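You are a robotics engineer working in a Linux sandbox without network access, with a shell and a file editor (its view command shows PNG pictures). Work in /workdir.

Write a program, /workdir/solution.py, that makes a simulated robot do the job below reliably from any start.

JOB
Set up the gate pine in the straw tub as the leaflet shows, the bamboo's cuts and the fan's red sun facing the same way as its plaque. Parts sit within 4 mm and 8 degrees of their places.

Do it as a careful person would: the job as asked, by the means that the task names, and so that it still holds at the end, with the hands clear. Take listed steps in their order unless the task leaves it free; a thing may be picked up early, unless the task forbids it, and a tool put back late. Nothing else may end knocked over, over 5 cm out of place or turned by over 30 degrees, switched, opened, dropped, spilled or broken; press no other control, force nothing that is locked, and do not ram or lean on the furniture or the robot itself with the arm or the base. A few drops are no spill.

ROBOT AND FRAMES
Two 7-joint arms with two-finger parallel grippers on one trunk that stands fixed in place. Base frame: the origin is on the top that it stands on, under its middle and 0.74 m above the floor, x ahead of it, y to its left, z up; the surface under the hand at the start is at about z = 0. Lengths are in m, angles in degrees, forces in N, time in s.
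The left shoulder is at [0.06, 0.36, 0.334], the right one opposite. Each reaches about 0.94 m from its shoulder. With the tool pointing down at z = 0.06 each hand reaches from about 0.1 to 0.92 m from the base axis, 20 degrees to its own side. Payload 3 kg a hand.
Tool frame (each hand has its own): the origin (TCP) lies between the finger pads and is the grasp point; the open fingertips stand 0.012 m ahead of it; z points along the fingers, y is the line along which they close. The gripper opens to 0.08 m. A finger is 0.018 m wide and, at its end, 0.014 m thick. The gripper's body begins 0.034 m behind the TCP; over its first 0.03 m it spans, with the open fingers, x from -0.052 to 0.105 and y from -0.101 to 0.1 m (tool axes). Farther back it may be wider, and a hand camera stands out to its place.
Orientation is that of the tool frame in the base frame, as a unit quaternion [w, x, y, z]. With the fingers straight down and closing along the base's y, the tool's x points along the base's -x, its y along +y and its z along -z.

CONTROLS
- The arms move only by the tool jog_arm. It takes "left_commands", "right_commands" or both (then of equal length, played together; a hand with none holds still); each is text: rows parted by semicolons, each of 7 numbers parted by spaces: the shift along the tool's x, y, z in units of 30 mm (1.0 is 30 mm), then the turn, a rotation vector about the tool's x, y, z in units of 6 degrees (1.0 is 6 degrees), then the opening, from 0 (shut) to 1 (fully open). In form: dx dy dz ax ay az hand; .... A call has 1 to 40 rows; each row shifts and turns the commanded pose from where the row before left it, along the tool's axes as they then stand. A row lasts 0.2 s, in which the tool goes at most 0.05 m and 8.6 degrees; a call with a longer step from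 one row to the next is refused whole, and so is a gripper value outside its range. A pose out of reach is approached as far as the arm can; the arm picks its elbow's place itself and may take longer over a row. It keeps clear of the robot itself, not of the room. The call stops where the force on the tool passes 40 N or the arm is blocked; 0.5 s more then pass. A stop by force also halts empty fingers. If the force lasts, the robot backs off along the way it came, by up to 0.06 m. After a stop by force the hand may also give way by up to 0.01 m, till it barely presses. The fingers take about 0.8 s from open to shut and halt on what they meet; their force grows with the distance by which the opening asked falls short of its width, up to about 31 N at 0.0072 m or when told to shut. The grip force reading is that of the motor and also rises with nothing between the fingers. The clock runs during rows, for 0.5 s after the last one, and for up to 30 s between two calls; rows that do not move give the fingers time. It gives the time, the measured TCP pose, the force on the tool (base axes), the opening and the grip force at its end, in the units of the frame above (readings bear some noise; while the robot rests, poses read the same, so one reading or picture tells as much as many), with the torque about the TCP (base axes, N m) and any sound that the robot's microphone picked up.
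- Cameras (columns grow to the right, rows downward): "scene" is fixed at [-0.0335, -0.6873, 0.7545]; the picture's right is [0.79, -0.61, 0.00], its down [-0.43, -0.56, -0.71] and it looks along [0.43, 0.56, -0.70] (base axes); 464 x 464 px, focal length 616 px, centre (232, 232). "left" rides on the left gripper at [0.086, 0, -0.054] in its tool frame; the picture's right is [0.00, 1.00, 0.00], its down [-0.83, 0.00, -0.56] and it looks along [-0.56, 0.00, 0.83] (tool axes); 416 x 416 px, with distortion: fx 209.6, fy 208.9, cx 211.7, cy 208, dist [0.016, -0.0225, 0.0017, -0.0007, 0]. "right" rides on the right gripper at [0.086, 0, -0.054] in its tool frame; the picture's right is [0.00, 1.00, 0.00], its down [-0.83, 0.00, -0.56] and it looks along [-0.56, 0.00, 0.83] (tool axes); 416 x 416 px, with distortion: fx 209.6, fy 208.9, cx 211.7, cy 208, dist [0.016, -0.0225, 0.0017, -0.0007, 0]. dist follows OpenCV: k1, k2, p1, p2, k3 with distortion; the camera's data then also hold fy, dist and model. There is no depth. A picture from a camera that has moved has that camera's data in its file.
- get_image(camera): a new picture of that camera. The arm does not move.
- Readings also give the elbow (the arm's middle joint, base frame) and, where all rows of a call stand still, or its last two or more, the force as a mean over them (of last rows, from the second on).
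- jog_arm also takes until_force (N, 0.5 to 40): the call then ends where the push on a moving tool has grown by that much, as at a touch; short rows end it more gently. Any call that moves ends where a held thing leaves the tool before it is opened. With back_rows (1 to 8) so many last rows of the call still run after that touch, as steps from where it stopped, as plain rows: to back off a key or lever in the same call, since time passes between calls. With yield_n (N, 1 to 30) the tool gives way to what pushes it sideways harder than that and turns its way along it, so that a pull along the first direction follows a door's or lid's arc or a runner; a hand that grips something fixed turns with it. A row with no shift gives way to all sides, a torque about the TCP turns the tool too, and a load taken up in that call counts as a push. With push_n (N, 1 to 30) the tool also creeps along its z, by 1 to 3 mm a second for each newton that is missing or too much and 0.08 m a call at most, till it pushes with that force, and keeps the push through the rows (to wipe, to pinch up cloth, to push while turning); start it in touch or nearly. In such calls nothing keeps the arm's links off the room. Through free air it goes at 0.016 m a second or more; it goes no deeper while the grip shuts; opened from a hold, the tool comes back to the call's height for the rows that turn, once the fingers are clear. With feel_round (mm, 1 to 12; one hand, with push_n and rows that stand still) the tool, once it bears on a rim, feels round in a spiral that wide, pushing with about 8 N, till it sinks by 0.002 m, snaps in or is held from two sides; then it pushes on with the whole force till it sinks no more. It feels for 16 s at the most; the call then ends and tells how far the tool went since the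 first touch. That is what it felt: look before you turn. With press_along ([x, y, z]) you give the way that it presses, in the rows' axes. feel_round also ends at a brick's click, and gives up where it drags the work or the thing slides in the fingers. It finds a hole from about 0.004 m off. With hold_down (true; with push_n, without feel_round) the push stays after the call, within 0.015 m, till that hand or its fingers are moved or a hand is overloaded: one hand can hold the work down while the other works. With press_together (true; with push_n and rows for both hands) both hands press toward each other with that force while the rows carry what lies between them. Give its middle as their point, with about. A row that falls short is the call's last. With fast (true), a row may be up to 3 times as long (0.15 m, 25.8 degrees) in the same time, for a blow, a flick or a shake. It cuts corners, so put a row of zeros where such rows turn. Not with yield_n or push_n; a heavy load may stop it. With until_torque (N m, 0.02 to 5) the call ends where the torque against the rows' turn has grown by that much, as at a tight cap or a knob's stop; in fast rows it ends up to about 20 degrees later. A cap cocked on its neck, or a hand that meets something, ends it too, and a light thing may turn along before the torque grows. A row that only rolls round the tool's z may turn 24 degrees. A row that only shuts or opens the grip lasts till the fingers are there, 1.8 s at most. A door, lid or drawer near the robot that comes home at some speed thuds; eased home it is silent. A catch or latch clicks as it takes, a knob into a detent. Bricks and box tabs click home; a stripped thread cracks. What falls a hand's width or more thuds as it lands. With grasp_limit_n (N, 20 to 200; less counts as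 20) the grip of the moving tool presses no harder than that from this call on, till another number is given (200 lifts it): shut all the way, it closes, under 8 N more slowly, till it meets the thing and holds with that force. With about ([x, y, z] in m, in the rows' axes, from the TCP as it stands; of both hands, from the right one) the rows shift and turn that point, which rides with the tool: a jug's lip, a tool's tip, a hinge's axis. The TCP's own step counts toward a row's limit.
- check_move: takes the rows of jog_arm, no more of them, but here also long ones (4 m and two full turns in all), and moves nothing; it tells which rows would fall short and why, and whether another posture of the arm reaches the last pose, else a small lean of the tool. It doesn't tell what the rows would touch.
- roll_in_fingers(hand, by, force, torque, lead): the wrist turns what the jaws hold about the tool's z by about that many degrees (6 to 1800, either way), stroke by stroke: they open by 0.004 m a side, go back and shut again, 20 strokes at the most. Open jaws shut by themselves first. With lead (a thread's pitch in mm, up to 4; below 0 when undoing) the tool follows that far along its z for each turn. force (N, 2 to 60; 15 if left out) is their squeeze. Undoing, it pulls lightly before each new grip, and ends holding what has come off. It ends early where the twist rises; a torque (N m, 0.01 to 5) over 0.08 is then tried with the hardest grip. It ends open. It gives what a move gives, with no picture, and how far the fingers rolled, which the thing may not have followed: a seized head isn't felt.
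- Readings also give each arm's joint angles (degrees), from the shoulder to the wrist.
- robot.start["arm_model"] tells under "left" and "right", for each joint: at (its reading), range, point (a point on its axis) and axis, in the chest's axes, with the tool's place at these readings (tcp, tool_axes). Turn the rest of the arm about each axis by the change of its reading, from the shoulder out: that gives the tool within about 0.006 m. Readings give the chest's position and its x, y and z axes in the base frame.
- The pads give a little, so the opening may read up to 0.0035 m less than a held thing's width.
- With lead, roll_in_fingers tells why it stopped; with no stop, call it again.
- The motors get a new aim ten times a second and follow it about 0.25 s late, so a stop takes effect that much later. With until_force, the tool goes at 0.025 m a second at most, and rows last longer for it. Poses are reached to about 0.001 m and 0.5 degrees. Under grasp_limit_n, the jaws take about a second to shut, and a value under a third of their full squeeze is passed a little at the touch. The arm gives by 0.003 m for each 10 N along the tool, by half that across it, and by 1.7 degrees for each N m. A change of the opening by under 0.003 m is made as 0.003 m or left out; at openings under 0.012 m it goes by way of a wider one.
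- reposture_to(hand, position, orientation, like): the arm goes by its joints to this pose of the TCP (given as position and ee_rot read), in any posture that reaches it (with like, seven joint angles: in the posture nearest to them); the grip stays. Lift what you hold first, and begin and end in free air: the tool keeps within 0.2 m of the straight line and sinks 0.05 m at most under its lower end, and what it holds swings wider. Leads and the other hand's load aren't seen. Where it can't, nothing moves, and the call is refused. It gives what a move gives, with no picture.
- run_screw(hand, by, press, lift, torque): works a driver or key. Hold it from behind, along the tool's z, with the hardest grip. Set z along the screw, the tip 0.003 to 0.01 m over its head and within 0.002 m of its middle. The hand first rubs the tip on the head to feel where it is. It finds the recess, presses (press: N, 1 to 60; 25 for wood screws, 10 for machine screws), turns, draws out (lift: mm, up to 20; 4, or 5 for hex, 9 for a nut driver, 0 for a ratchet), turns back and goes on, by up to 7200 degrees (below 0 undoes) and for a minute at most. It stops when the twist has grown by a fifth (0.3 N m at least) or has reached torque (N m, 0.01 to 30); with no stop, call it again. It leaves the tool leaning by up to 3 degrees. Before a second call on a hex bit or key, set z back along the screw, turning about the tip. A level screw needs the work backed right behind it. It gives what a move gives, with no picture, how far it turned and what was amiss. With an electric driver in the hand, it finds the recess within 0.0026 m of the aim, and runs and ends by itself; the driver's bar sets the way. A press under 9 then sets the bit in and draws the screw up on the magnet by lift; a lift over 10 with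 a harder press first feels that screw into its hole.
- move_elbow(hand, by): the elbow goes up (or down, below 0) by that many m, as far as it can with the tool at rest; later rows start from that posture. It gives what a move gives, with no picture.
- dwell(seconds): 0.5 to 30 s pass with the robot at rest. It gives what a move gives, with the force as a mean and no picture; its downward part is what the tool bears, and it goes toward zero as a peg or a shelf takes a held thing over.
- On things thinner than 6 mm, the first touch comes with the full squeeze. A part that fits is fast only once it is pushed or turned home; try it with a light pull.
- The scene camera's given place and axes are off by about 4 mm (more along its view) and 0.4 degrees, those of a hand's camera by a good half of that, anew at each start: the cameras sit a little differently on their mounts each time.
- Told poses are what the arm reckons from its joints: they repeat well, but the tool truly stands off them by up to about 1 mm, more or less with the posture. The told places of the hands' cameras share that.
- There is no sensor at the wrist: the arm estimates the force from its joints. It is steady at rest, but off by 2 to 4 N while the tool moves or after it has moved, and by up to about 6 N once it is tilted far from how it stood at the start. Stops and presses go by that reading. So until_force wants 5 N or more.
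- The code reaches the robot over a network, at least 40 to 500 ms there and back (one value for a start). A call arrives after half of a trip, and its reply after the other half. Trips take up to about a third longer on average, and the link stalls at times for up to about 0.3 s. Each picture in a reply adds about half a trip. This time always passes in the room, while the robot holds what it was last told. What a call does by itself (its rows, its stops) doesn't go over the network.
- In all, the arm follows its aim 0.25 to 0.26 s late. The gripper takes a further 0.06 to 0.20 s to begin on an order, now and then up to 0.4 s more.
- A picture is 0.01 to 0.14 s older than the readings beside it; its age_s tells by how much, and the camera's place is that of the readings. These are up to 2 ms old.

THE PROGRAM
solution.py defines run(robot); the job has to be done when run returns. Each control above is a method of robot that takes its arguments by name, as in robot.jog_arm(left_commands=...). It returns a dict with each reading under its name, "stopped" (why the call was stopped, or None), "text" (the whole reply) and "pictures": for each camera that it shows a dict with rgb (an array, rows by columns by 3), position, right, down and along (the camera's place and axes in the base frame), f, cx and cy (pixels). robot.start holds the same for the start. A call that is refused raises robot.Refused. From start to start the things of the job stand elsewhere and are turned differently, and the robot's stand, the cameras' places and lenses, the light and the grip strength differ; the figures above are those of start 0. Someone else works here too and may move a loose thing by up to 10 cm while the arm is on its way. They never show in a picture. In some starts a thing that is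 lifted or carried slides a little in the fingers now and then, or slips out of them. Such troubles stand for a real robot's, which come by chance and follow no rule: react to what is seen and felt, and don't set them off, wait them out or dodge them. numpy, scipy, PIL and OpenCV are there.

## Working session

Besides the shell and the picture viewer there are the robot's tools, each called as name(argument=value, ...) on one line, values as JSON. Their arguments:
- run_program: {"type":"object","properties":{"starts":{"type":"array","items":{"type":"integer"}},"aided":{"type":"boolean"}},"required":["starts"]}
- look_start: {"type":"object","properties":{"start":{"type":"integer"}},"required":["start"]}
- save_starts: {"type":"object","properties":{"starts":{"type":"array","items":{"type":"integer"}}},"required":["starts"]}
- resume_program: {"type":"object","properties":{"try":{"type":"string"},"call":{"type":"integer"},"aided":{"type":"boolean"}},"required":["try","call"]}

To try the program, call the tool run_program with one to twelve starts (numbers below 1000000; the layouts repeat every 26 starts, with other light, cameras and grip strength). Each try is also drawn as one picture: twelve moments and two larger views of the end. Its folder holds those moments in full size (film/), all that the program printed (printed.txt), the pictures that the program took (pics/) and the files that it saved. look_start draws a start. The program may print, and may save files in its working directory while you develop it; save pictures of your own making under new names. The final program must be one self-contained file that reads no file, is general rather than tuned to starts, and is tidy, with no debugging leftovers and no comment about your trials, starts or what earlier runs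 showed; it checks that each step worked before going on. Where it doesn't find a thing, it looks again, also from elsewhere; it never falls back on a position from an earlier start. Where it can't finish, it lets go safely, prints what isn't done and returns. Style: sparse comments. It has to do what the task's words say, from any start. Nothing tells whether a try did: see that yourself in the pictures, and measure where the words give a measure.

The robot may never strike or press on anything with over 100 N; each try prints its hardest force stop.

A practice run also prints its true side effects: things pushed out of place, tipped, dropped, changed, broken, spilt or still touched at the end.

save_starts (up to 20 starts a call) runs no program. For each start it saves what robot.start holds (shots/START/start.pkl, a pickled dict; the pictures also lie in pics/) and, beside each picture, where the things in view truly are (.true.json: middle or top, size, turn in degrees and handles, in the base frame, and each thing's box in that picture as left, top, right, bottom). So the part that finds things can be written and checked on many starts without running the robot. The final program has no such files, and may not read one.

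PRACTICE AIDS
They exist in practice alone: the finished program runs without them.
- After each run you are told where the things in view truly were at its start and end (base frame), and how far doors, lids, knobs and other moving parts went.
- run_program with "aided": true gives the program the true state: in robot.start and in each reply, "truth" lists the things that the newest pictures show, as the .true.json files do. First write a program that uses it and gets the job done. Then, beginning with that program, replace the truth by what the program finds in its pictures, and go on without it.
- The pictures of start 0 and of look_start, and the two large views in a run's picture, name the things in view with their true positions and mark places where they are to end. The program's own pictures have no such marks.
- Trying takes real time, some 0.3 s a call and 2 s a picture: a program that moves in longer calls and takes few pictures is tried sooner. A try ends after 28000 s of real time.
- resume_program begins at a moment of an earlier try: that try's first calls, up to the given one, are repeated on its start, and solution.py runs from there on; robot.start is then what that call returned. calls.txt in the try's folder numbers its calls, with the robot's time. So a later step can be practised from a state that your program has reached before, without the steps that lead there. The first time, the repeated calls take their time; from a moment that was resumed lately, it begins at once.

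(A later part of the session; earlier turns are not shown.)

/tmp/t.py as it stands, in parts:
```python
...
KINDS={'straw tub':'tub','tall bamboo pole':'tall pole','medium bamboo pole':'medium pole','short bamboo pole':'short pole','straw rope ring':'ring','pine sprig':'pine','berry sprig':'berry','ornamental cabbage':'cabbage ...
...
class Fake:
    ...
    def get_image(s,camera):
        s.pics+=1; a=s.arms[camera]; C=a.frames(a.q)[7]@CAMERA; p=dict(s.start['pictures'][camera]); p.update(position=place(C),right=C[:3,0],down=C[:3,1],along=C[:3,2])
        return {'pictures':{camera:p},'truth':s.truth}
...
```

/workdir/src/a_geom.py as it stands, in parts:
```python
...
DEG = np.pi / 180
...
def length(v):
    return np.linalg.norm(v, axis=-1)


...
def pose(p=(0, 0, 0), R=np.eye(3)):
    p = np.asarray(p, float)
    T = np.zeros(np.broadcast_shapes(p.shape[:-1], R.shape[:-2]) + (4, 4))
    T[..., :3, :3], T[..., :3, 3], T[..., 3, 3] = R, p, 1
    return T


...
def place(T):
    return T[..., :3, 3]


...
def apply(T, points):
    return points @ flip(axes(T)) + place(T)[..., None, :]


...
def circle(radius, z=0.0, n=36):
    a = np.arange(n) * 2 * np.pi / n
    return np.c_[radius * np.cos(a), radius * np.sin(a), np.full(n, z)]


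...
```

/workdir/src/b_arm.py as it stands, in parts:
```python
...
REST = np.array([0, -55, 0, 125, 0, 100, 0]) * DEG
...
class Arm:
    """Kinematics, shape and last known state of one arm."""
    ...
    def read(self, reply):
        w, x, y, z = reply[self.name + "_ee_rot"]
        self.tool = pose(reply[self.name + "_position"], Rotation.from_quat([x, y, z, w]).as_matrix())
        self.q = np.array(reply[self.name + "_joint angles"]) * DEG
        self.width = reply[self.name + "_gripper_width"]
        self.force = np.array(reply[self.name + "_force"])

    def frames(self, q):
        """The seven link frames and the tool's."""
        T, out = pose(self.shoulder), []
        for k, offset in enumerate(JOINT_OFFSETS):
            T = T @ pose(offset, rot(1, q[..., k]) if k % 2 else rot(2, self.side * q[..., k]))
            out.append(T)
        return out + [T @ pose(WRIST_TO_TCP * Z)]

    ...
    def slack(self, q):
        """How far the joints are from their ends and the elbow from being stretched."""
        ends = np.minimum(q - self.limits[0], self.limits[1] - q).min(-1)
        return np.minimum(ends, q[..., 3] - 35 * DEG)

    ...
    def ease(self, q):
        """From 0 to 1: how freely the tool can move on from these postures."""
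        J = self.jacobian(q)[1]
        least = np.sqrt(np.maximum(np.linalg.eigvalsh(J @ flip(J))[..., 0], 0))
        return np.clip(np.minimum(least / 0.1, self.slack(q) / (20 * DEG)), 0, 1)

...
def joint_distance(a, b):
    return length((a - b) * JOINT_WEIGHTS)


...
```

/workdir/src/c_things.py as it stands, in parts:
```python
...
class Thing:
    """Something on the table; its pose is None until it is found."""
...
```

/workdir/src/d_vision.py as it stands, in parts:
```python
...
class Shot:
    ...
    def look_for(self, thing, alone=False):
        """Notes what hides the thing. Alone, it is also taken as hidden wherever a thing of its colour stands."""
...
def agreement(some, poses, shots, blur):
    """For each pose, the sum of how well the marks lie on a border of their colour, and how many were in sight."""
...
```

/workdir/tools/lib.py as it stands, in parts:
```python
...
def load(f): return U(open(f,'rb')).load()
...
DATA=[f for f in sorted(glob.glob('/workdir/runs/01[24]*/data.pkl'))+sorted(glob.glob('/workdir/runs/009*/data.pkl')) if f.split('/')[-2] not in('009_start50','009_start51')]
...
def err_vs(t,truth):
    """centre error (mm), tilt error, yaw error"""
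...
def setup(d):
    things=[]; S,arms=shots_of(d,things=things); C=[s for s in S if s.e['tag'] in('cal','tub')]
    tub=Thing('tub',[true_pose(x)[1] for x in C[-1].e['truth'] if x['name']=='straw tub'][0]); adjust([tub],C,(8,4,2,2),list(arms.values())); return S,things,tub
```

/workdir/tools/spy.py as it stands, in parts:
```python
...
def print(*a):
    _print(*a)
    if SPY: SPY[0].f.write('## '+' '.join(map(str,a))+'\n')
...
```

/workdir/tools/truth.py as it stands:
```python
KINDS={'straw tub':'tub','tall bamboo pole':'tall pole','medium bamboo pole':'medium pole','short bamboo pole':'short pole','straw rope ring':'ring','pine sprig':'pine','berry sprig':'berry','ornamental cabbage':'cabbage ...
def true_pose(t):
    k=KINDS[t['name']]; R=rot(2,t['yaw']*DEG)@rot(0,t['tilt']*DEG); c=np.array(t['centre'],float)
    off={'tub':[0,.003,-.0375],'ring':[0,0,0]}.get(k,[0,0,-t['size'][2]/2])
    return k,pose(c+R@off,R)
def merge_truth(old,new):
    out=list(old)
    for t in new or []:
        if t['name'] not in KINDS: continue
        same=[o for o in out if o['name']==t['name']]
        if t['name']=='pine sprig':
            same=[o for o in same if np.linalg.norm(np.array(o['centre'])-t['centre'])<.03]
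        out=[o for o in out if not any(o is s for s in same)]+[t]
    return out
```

```bash
cd /workdir; cat > solution.py <<'E'
def run(robot):
    r=robot.get_image(camera='scene')
    print([(t['name'],t['centre'],t['yaw']) for t in r['truth'] if 'berry' in t['name']])
E
grep -n "^56[0-9] " runs/014_start59/spy.txt | cut -c1-200
```

```text
663:560 reposture_to {'hand': 'left', 'like': [-11, -21, -1, 166, -102, 24, -15]} t=1197.8 p=[0.4328, 0.4373, 0.2055] q=[-10, -21, -1, 166, -102, 25, -15] w=0.0799 F=[2.2, 1.7, 0.5]  
664:561 reposture_to {'hand': 'left', 'like': [-9, 11, 8, 167, -119, -17, -1]} t=1199.8 p=[0.2395, 0.2263, 0.0788] q=[-7, 10, 7, 167, -117, -17, -3] w=0.0799 F=[1.9, -0.6, 0.9]  
665:562 reposture_to {'hand': 'left', 'like': [-13, 11, 13, 167, -119, -25, -9]} t=1201.0 p=[0.2273, 0.2055, 0.1023] q=[-9, 11, 9, 167, -118, -26, -10] w=0.0799 F=[1.3, -0.7, -0.8]  
666:563 get_image {'camera': 'left'} 
667:564 reposture_to {'hand': 'left', 'like': [-33, 11, -16, 162, -73, -24, -9]} t=1204.5 p=[0.3942, 0.5199, 0.106] q=[-35, 11, -14, 161, -74, -24, -8] w=0.0799 F=[2.7, -1.5, -0.5]  
668:565 reposture_to {'hand': 'left', 'like': [-68, 12, 59, 162, 17, -13, -36]} t=1207.6 p=[0.4939, 0.4335, 0.1272] q=[-66, 11, 56, 162, 11, -14, -32] w=0.0799 F=[0.9, -0.3, -0.8]  
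669:566 reposture_to {'hand': 'left', 'like': [-102, 12, 134, 162, 107, -2, -63]} t=1210.8 p=[0.3892, 0.2284, 0.1465] q=[-98, 13, 130, 161, 108, -3, -65] w=0.0799 F=[1.3, -0.8, -0.2]  
670:567 reposture_to {'hand': 'left', 'like': [-79, 42, 87, 159, 153, -26, -149]} t=1213.7 p=[0.2509, 0.2488, 0.1235] q=[-80, 45, 89, 160, 147, -27, -142] w=0.0799 F=[1.3, -1.2, -0.4]  
671:568 get_image {'camera': 'left'} 
673:569 reposture_to {'hand': 'left', 'like': [-62, -2, 90, 150, 117, -12, -100]} t=1225.1 p=[0.4625, 0.2862, 0.1757] q=[-54, -2, 82, 150, 114, -12, -97] w=0.0799 F=[0.8, -0.4, -0.8]  
```

resume_program(try="014_start59", call=571, aided=true)

```text
start 59: the program ran to its end; ended at 1224 s after 1 calls; force stops 1, the hardest at 40 N; side effects: pine pine2 is still touched; picture: runs/018_start59/film.png
truly, at the start (base frame, m): straw tub middle [0.347, 0.09, 0.038], turned -90.0 degrees; tall bamboo pole middle [0.432, 0.366, 0.125], turned -81.0 degrees; medium bamboo pole middle [0.408, 0.316, 0.108], turned -156.0 degrees; short bamboo pole middle [0.456, 0.415, 0.09], turned -96.0 degrees; straw rope ring middle [0.216, 0.345, 0.007], turned -62.0 degrees; pine sprig middle [0.465, 0.084, 0.019], turned 17.0 degrees; pine sprig middle [0.11, -0.178, 0.019], turned -45.0 degrees; berry sprig middle [0.228, 0.186, 0.018], turned 0.0 degrees; ornamental cabbage middle [0.521, -0.274, 0.014], turned -15.0 degrees; gold fan middle [0.36, -0.22, 0.069], turned -115.0 degrees; leaflet middle [0.658, 0.097, 0.133], turned -91.0 degrees; pole stand middle [0.432, 0.366, 0.02], turned -116.0 degrees; twine ball middle [0.66, -0.41, 0.035], turned -90.0 degrees; sprig stand middle [0.32, -0.15, 0.021], turned -90.0 degrees
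truly, at the end (base frame, m): straw tub middle [0.345, 0.086, 0.038], turned -93.0 degrees; tall bamboo pole middle [0.369, 0.085, 0.147], turned -93.0 degrees; medium bamboo pole middle [0.336, 0.104, 0.13], turned -90.0 degrees; short bamboo pole middle [0.335, 0.068, 0.112], turned -91.0 degrees; straw rope ring middle [0.216, 0.345, 0.007], turned -62.0 degrees; pine sprig middle [0.287, 0.268, 0.019], turned -75.0 degrees; pine sprig middle [0.126, 0.122, 0.236], turned -11.0 degrees; berry sprig middle [0.126, 0.145, 0.018], turned 24.0 degrees; ornamental cabbage middle [0.521, -0.274, 0.014], turned -15.0 degrees; gold fan middle [0.257, 0.037, 0.005], turned -153.0 degrees; sprig stand middle [0.32, -0.15, 0.021], turned -90.0 degrees; pole stand middle [0.432, 0.366, 0.02], turned -116.0 degrees
[('berry sprig', [0.126, 0.145, 0.018], 24.0)]
```

```bash
cd /workdir; cat > /tmp/t10.py <<'E'
exec(open('/workdir/tools/lib.py').read())
import re
d=load('/workdir/runs/017_start0/data.pkl'); arms={n:Arm(n,d['start']) for n in('left','right')}
R=[]; last={}
for f in glob.glob('/workdir/runs/01[24]*/spy.txt'):
    for l in open(f):
        m=re.search(r"reposture_to \{'hand': '(\w+)', 'like': (\[.*?\])\} t=([\d.]+).*q=(\[.*?\])",l)
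        if m:
            a=arms[m[1]]; like=np.array(eval(m[2]))*DEG; q=np.array(eval(m[4]))*DEG; s=last.get(m[1],REST)
            t=np.linspace(0,1,11)[:,None]; A=a.frames(s+t*(like-s)); B=a.frames(s+t*(q-s)); hb=np.array([[0,0,0],[0,.1,-.05],[0,-.1,-.05],[.1,0,-.06]])
            dev=length(apply(A[7],hb)-apply(B[7],hb)).max(); el=length(place(A[3])-place(B[3])).max()
            R.append((abs(q-like).max()/DEG,dev*1000,el*1000,a.ease(like),a.slack(like)/DEG,joint_distance(s,like),like/DEG,(q-like)/DEG))
        m=re.search(r"'(?:hand': ')?(left|right).*q=(\[.*?\])",l)
        if m: last[m[1]]=np.array(eval(m[2]))*DEG
v=np.array([r[:6] for r in R]); print(len(v)); 
for k,n in enumerate(('dq','hand dev','elbow dev')): print(n,np.percentile(v[:,k],[50,75,90,95,99,100]).round(1))
for r in sorted(R,key=lambda r:-r[0])[:32]: print(np.round(r[:6],2),r[6].round().astype(int),r[7].round().astype(int))
E
python3 /tmp/t10.py
```

```text
1056
dq [  1.   2.   5.  16.  66. 206.]
hand dev [  5.9   9.4  12.9  17.5  98.1 468.5]
elbow dev [  3.4   6.3  14.9  49.7 215.3 398.9]
[206.   219.35  20.6    0.55  11.     0.93] [ 70 -60  10 163  67 -18 -90] [ -12    1  -20  -16 -206   10  187]
[1.7300e+02 4.6849e+02 3.7740e+02 4.5000e-01 9.0000e+00 1.0200e+00] [ 49 -90  48  83 -79  86  17] [ 79 143  51   0 173  12 -65]
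[140.    38.29  55.33   0.45   9.     1.03] [ 86 -90   1 165 -11 -24 -67] [   9    0   -4  -23 -140   24  132]
[110.   188.97 398.94   0.45   9.     0.56] [ 76 -90   5 103 -24  65  84] [-99  36 -46  -6 110  46 -56]
[104.   250.09 321.87   1.    26.     1.21] [ 41 -73   0 145  78  48 -64] [  68    6  -16  -26   76  -80 -104]
[ 98.   160.29 331.55   0.45   9.     1.12] [ 56 -90  16 103   5  41  41] [ 73  43  28  -6 -98  48  42]
[ 94.    68.11 389.58   0.9   18.     0.61] [ 52 -79  30 156   9  20   5] [ 77  14 -37  -8 -94  50  59]
[ 82.    64.69 391.67   0.7   14.     1.26] [  43  -85   25  139  -21   86 -139] [ 82  28 -17  -8 -36  48  47]
[ 70.    99.21 215.07   1.    21.     0.5 ] [ 36 -78  64  96  -2  39   4] [ 12  48  28  -5 -70  26  33]
[67.   17.65 38.87  0.46 17.    0.81] [ 72 -75  -4 156 -75 -16  15] [  8   3   3 -15 -65   6  67]
[ 66.   152.6  289.68   0.45   9.     0.8 ] [ 12 -90   1  97 -26 104 -22] [ 66  29  42  -7 -51  47  36]
[ 66.    50.2  181.53   0.65  13.     1.2 ] [ 87 -86  51  89 -33  16  -4] [ 18  41  34  -5 -66  35  19]
[ 61.   206.41 195.99   0.45   9.     0.92] [ 76 -90  -3  78  25  96  74] [-46  26 -52  -5  61  36 -22]
[ 55.    35.87 175.76   0.9   18.     1.2 ] [ 65 -81  63  96 -27  32  -8] [ 11  39  25  -4 -55  28  22]
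[ 54.    32.58 215.63   0.45   9.     1.79] [ 22 -90  50  99 -17  62  -9] [ 22  45  27  -5 -54  31  26]
[ 50.    84.93 315.48   0.5   10.     0.99] [  29  -88   49  164 -111   26   24] [ 50  32 -30   6 -10  50 -25]
[ 49.    79.53 211.45   0.73  29.     0.54] [-62 -70 -16 113  82   1  -1] [-49  14  -1   2  27  39   7]
[ 49.    95.34 143.38   1.    21.     0.48] [ 20 -78  54  77  -2  73 -54] [ 13  34  31  -3 -49  14  22]
[ 47.    38.7  213.77   1.    26.     0.8 ] [ 38 -73   3 114 -12  83  42] [ 47   4   3  -4 -34  19  28]
[ 45.    34.97 215.83   1.    24.     0.65] [ 67 -75  37 105 -20  68   4] [ 42  33   7  -5 -45  29  25]
[ 44.     9.77 212.17   1.    23.     0.83] [ 50 -76  47  94 -47 107   3] [ 32  44  23  -4 -43  40  15]
[ 44.    68.88 249.77   0.45   9.     1.35] [ 94 -90  24 142  17  93 -29] [ 44  17  -7   0 -29  -2  35]
[ 40.    33.63 170.71   1.    22.     0.75] [ 46 -77  38  93 -66  95  17] [ 30  31  20  -1 -40  35   2]
[ 37.    11.07 200.81   0.8   16.     0.65] [ 57 -83  17 140  36  73 -91] [ 37   8  -7   2 -36 -11  29]
[ 35.    19.5  130.45   1.    23.     1.04] [ 42 -76  74 104 -22  48 -11] [  5  28  15  -3 -35  16  19]
[ 35.    36.17 179.61   1.    27.     1.34] [ 15 -72  25 144 -56  63  12] [ 35  12 -11  -2 -19  28  11]
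[ 34.   313.3  146.29   0.39   8.     1.06] [ 35 -54  33  43   9 131 -13] [ 25  23 -12 -17 -29   8  34]
[ 34.    65.24 116.38   1.    26.     0.84] [ 21 -73   4  80   3  82 -45] [ 29   7  16  -1 -34   6  19]
[ 31.    97.14 196.48   0.45   9.     1.23] [100 -90 -32 165  49  61  58] [-31  16  11  -3  20  29 -15]
[ 31.    22.05 124.81   1.    35.     0.59] [ 98 -64  48  95 -49  56  12] [ 22  23   9  -3 -31  23  10]
[30.   30.88 79.17  1.   35.    1.06] [ 36 -59  45  70 -40  71   2] [ 16  17  15  -2 -30  14   9]
[ 29.    22.06 143.26   1.    28.     0.18] [ 44 -71  33  97 -60 100  17] [ 29  21  10  -1 -27  26   7]
```

```bash
cd /workdir; cat > /tmp/t11.py <<'E'
exec(open('/workdir/tools/lib.py').read())
import re
d=load('/workdir/runs/017_start0/data.pkl'); arms={n:Arm(n,d['start']) for n in('left','right')}
R=[]
for f in glob.glob('/workdir/runs/01[24]*/spy.txt'):
    for l in open(f):
        m=re.search(r"reposture_to \{'hand': '(\w+)', 'like': (\[.*?\])\} (?:t=([\d.]+).*q=(\[.*?\])|REFUSED)",l)
        if m:
            a=arms[m[1]]; like=np.array(eval(m[2]))*DEG; q=np.array(eval(m[4]))*DEG if m[4] else like+3
            s=np.array([1,-a.side,1]); R.append((abs(q-like).max()/DEG,m[4] is None,like/DEG,place(a.frames(like)[3])*s*100,place(a.frames(q)[3])*s*100,place(a.frames(like)[5])*s*100,q/DEG))
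import matplotlib; matplotlib.use('Agg'); import matplotlib.pyplot as P
E
python3 -c "import matplotlib" 2>&1; sed -i '$d' /tmp/t11.py; cat >> /tmp/t11.py <<'E'
im=np.full((800,1600,3),255,np.uint8)
for r in R:
    c=(0,0,255) if r[1] else (0,160,255) if r[0]>12 else (0,200,0) if r[0]>5 else (150,150,150)
    cv2.circle(im,(int(400+r[2][0]*3),int(400-r[2][1]*4)),3,c,-1); cv2.circle(im,(int(1200+r[3][0]*10),int(400-(r[3][1]-36)*10)),3,c,-1)
    if r[0]>12 and not r[1]: cv2.line(im,(int(1200+r[3][0]*10),int(400-(r[3][1]-36)*10)),(int(1200+r[4][0]*10),int(400-(r[4][1]-36)*10)),(255,0,0),1)
cv2.line(im,(0,400),(1600,400),0); cv2.line(im,(400,0),(400,800),0); cv2.line(im,(1200,0),(1200,800),0)
cv2.imwrite('/workdir/view/a.png',im)
for r in R:
    if (r[0]>8) and r[2][1]>-58: print(r[1],int(r[0]),r[2].round().astype(int),r[3].round(),r[5].round(),(r[6]-r[2]).round().astype(int) if not r[1] else '')
E
python3 /tmp/t11.py
```

```text
Traceback (most recent call last):
  File "<string>", line 1, in <module>
    import matplotlib
ModuleNotFoundError: No module named 'matplotlib'
False 10 [ 72 -27  91  55 -59  37  15] [-6. 47. 61.] [-36.  52.  87.] [-3 -1 -1  4 -4 10 -9]
False 9 [ 69   2 -43 146 -37  55  81] [14. 31. 65.] [39. 20. 37.] [-8  0  9  0 -1  0  0]
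True 171 [ 19 -54   6 119  -2  91  -6] [-14.  42.  59.] [14. 28. 82.] 
True 171 [  19  -25  -18  139 -109   35  -30] [ 1. 40. 65.] [39. 38. 57.] 
False 9 [  21   -4  -29  142 -132    5  -29] [12. 38. 65.] [44. 42. 42.] [-9  0  9 -1 -2 -1  3]
True 171 [-67 -31  31 165 -91 -24 -44] [ 6. 25. 64.] [27. 50. 42.] 
True 171 [-67 -31  31 165 -91 -24 -44] [ 6. 25. 64.] [27. 50. 42.] 
False 10 [-22 -21  67 109 129 -13 -14] [ 1. 26. 64.] [29. -1. 65.] [ 1 -1  1  3 -9  1 10]
False 8 [ -8  -4  95 108 145 -18 -19] [ 4. 27. 65.] [  7. -12.  61.] [ 6  1 -4  1 -8  0  8]
True 171 [ -25  -43   85  163  -62   26 -149] [-10.  20.  57.] [21. 13. 33.] 
True 171 [ -25  -43   85  163  -62   26 -149] [-10.  20.  57.] [21. 13. 33.] 
True 171 [ -25  -43   85  163  -62   26 -149] [-10.  20.  57.] [21. 13. 33.] 
True 171 [ -23  -40   83  162  -62   29 -146] [-9. 21. 58.] [21. 12. 34.] 
False 34 [ 35 -54  33  43   9 131 -13] [-14.  45.  58.] [-35.  46.  91.] [ 25  23 -12 -17 -29   8  34]
True 171 [ 39 -57 -19 144  73  42 -78] [-10.  52.  57.] [25. 36. 66.] 
True 171 [ 39 -57 -19 144  73  42 -78] [-10.  52.  57.] [25. 36. 66.] 
False 14 [  57  -32   16  161  147  -13 -116] [-1. 43. 64.] [13. 11. 46.] [  4   0  -1   2 -11  -1  14]
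True 171 [ 31  -8  51 135  25  48  14] [ 3. 30. 65.] [10. -4. 47.] 
True 171 [ 31  -8  51 135  25  48  14] [ 3. 30. 65.] [10. -4. 47.] 
True 171 [ 31  -8  51 135  25  48  14] [ 3. 30. 65.] [10. -4. 47.] 
True 171 [ 26  -4  55 135  27  46  11] [ 5. 29. 65.] [12. -4. 45.] 
False 14 [-34   2  27 144   1  45  -2] [15. 38. 65.] [43. 41. 38.] [ 14   0 -14   0   1   0  -1]
True 171 [  54  -53    9  140   -9   44 -105] [-7. 52. 59.] [11. 18. 69.] 
False 8 [  44   -1  150  159 -100   -7   46] [-2. 38. 65.] [-23.  43.  32.] [ 7  1 -8  1  4  0 -4]
False 21 [  84    2   -2  131  -15   77 -153] [ 7. 27. 65.] [12. -7. 45.] [-21   0  20   0   0   0   0]
False 22 [  -3    2   38  136    5   35 -133] [14. 31. 65.] [40. 13. 42.] [ 22   0 -22   0   1   0  -1]
False 27 [-38 -53  22 141 -12  33 -68] [-8. 21. 59.] [28. 34. 66.] [ 23   5 -15  -2 -28   8  20]
True 171 [  -4  -55   -4  119  -76  -24 -160] [-15.  35.  58.] [15. 40. 82.] 
True 171 [  25  -32   25  145  -64   60 -112] [-5. 37. 64.] [23. 11. 55.] 
True 171 [ 89 -45   9 143 -16 100  38] [ 4. 53. 61.] [ 0. 14. 64.] 
True 171 [ 89 -45   9 143 -16 100  38] [ 4. 53. 61.] [ 0. 14. 64.] 
True 171 [ 97 -54   5 134 -10 110   3] [ 8. 57. 59.] [ 0. 21. 73.] 
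True 171 [ 93 -50   7 138 -13 105  21] [ 6. 55. 60.] [ 0. 17. 69.] 
False 16 [ 21   3  57 102 -23  93 -60] [ 9. 27. 65.] [ 17. -11.  64.] [ 15  -1 -16   0   1   0  -1]
True 171 [   7   57   97   99  -54  128 -164] [31. 25. 51.] [ 25. -14.  57.] 
```

View /workdir/view/a.png

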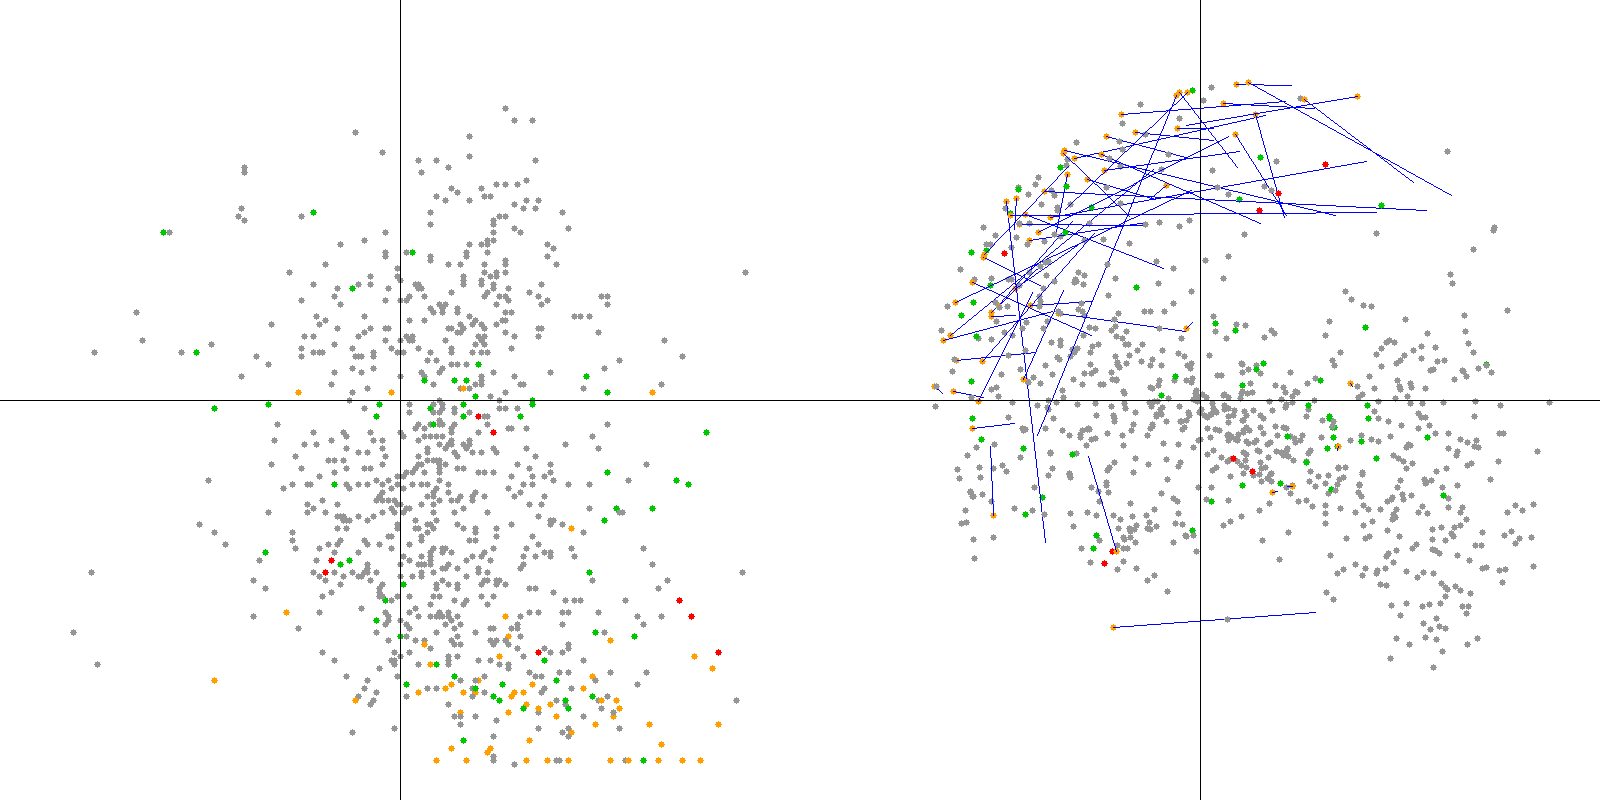

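```bash
cd /workdir; sed -i '/whole -= 0.007 \* (kind == "pine")/d' src/d_vision.py; cat > /tmp/t12.py <<'E'
exec(open('/workdir/tools/lib.py').read())
R=[]
for f in DATA[:5][int(sys.argv[1])::2]:
    d=load(f); S,things,tub=setup(d)
    for s in S[6:]:
        now=[x for x in s.e['now'] or [] if x['name'] in KINDS]
        things[:]=[Thing(x[0],x[1]) for x in s.e['things']]
        for t,x in zip(things,s.e['things']):
            if x[3]: continue
            e=err_vs(t,now)
            if e is None or length(e[0])>4 or abs(e[1])>4 or abs(e[2])>5: continue
            s.look_for(t); tot,c=agreement(t.marks,t.pose[None],[s],.006)
            R.append((t.kind,s.e['tag']=='stays '+t.kind and length(place(t.pose)-s.eye)<.3,c[0],tot[0]/max(c[0],1),length(apply(t.pose,t.token[None])[0]-s.eye)))
        s.shades.clear(); s.depths.clear()
pickle.dump(R,open('/tmp/R%s.pkl'%sys.argv[1],'wb'))
E
export OMP_NUM_THREADS=1 OPENBLAS_NUM_THREADS=1; time (python3 /tmp/t12.py 0 & python3 /tmp/t12.py 1; wait); python3 - <<'E'
import pickle,numpy as np
R=sum((pickle.load(open('/tmp/R%d.pkl'%k,'rb')) for k in(0,1)),[])
for k in sorted(set(r[0] for r in R)):
    a=np.array([r[2:] for r in R if r[0]==k and r[2]>=20]); 
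    if len(a): print(k,len(a),'count',np.percentile(a[:,0],[50,100]),'near',np.percentile(a[a[:,2]<.35,1],[2,10,50]).round(2) if (a[:,2]<.35).any() else '','far',np.percentile(a[a[:,2]>=.35,1],[2,10,50]).round(2),'stays',[(int(r[2]),round(float(r[3]),2)) for r in R if r[0]==k and r[1]][:12])
E
```

```text
berry 137 count [53. 60.] near [0.05 0.15 0.81] far [0.01 0.15 0.73] stays [(53, 0.22), (53, 0.25), (53, 0.24), (53, 0.25), (60, 0.85), (59, 0.96)]
cabbage 145 count [53. 59.] near [0.6  0.7  0.82] far [0.29 0.4  0.62] stays [(50, 0.61), (57, 0.91), (57, 0.87), (57, 0.93)]
fan 112 count [62. 67.] near [0.31 0.4  0.7 ] far [0.16 0.24 0.64] stays [(0, 0.0), (42, 0.7), (66, 0.65), (42, 0.39), (0, 0.0)]
leaflet 81 count [27. 49.] near  far [0.22 0.29 0.49] stays []
medium pole 148 count [45. 61.] near [0.28 0.4  0.71] far [0.28 0.32 0.61] stays [(60, 0.5), (60, 0.46)]
pine 287 count [45. 64.] near [0.04 0.11 0.67] far [0.05 0.17 0.56] stays [(64, 0.78), (0, 0.0), (50, 0.04), (64, 0.07), (64, 0.85), (64, 0.95), (0, 0.0), (63, 0.84), (31, 0.75), (56, 0.87), (48, 0.88), (64, 0.64)]
pole stand 26 count [21. 24.] near [0.59 0.61 0.73] far [0.54 0.65 0.8 ] stays []
pot 2 count [24. 28.] near  far [0.55 0.56 0.6 ] stays []
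ring 151 count [48. 64.] near [0.54 0.66 0.89] far [0.55 0.69 0.88] stays [(64, 0.97), (64, 0.98), (64, 0.98), (64, 0.99), (64, 0.97), (64, 0.99), (64, 1.0), (64, 1.0), (64, 0.99)]
short pole 156 count [38. 53.] near [0.22 0.36 0.69] far [0.24 0.31 0.67] stays [(52, 0.8), (21, 0.62), (46, 0.74), (38, 0.96)]
sprig stand 67 count [23. 30.] near [0.48 0.52 0.69] far [0.26 0.37 0.73] stays []
tall pole 142 count [41. 66.] near [0.34 0.49 0.73] far [0.28 0.33 0.68] stays []
tub 274 count [ 74. 138.] near [0.39 0.58 0.77] far [0.43 0.5  0.69] stays []
twine 4 count [60. 60.] near  far [0.65 0.66 0.69] stays []
real	0m44.206s
user	1m10.659s
sys	0m1.598s
```

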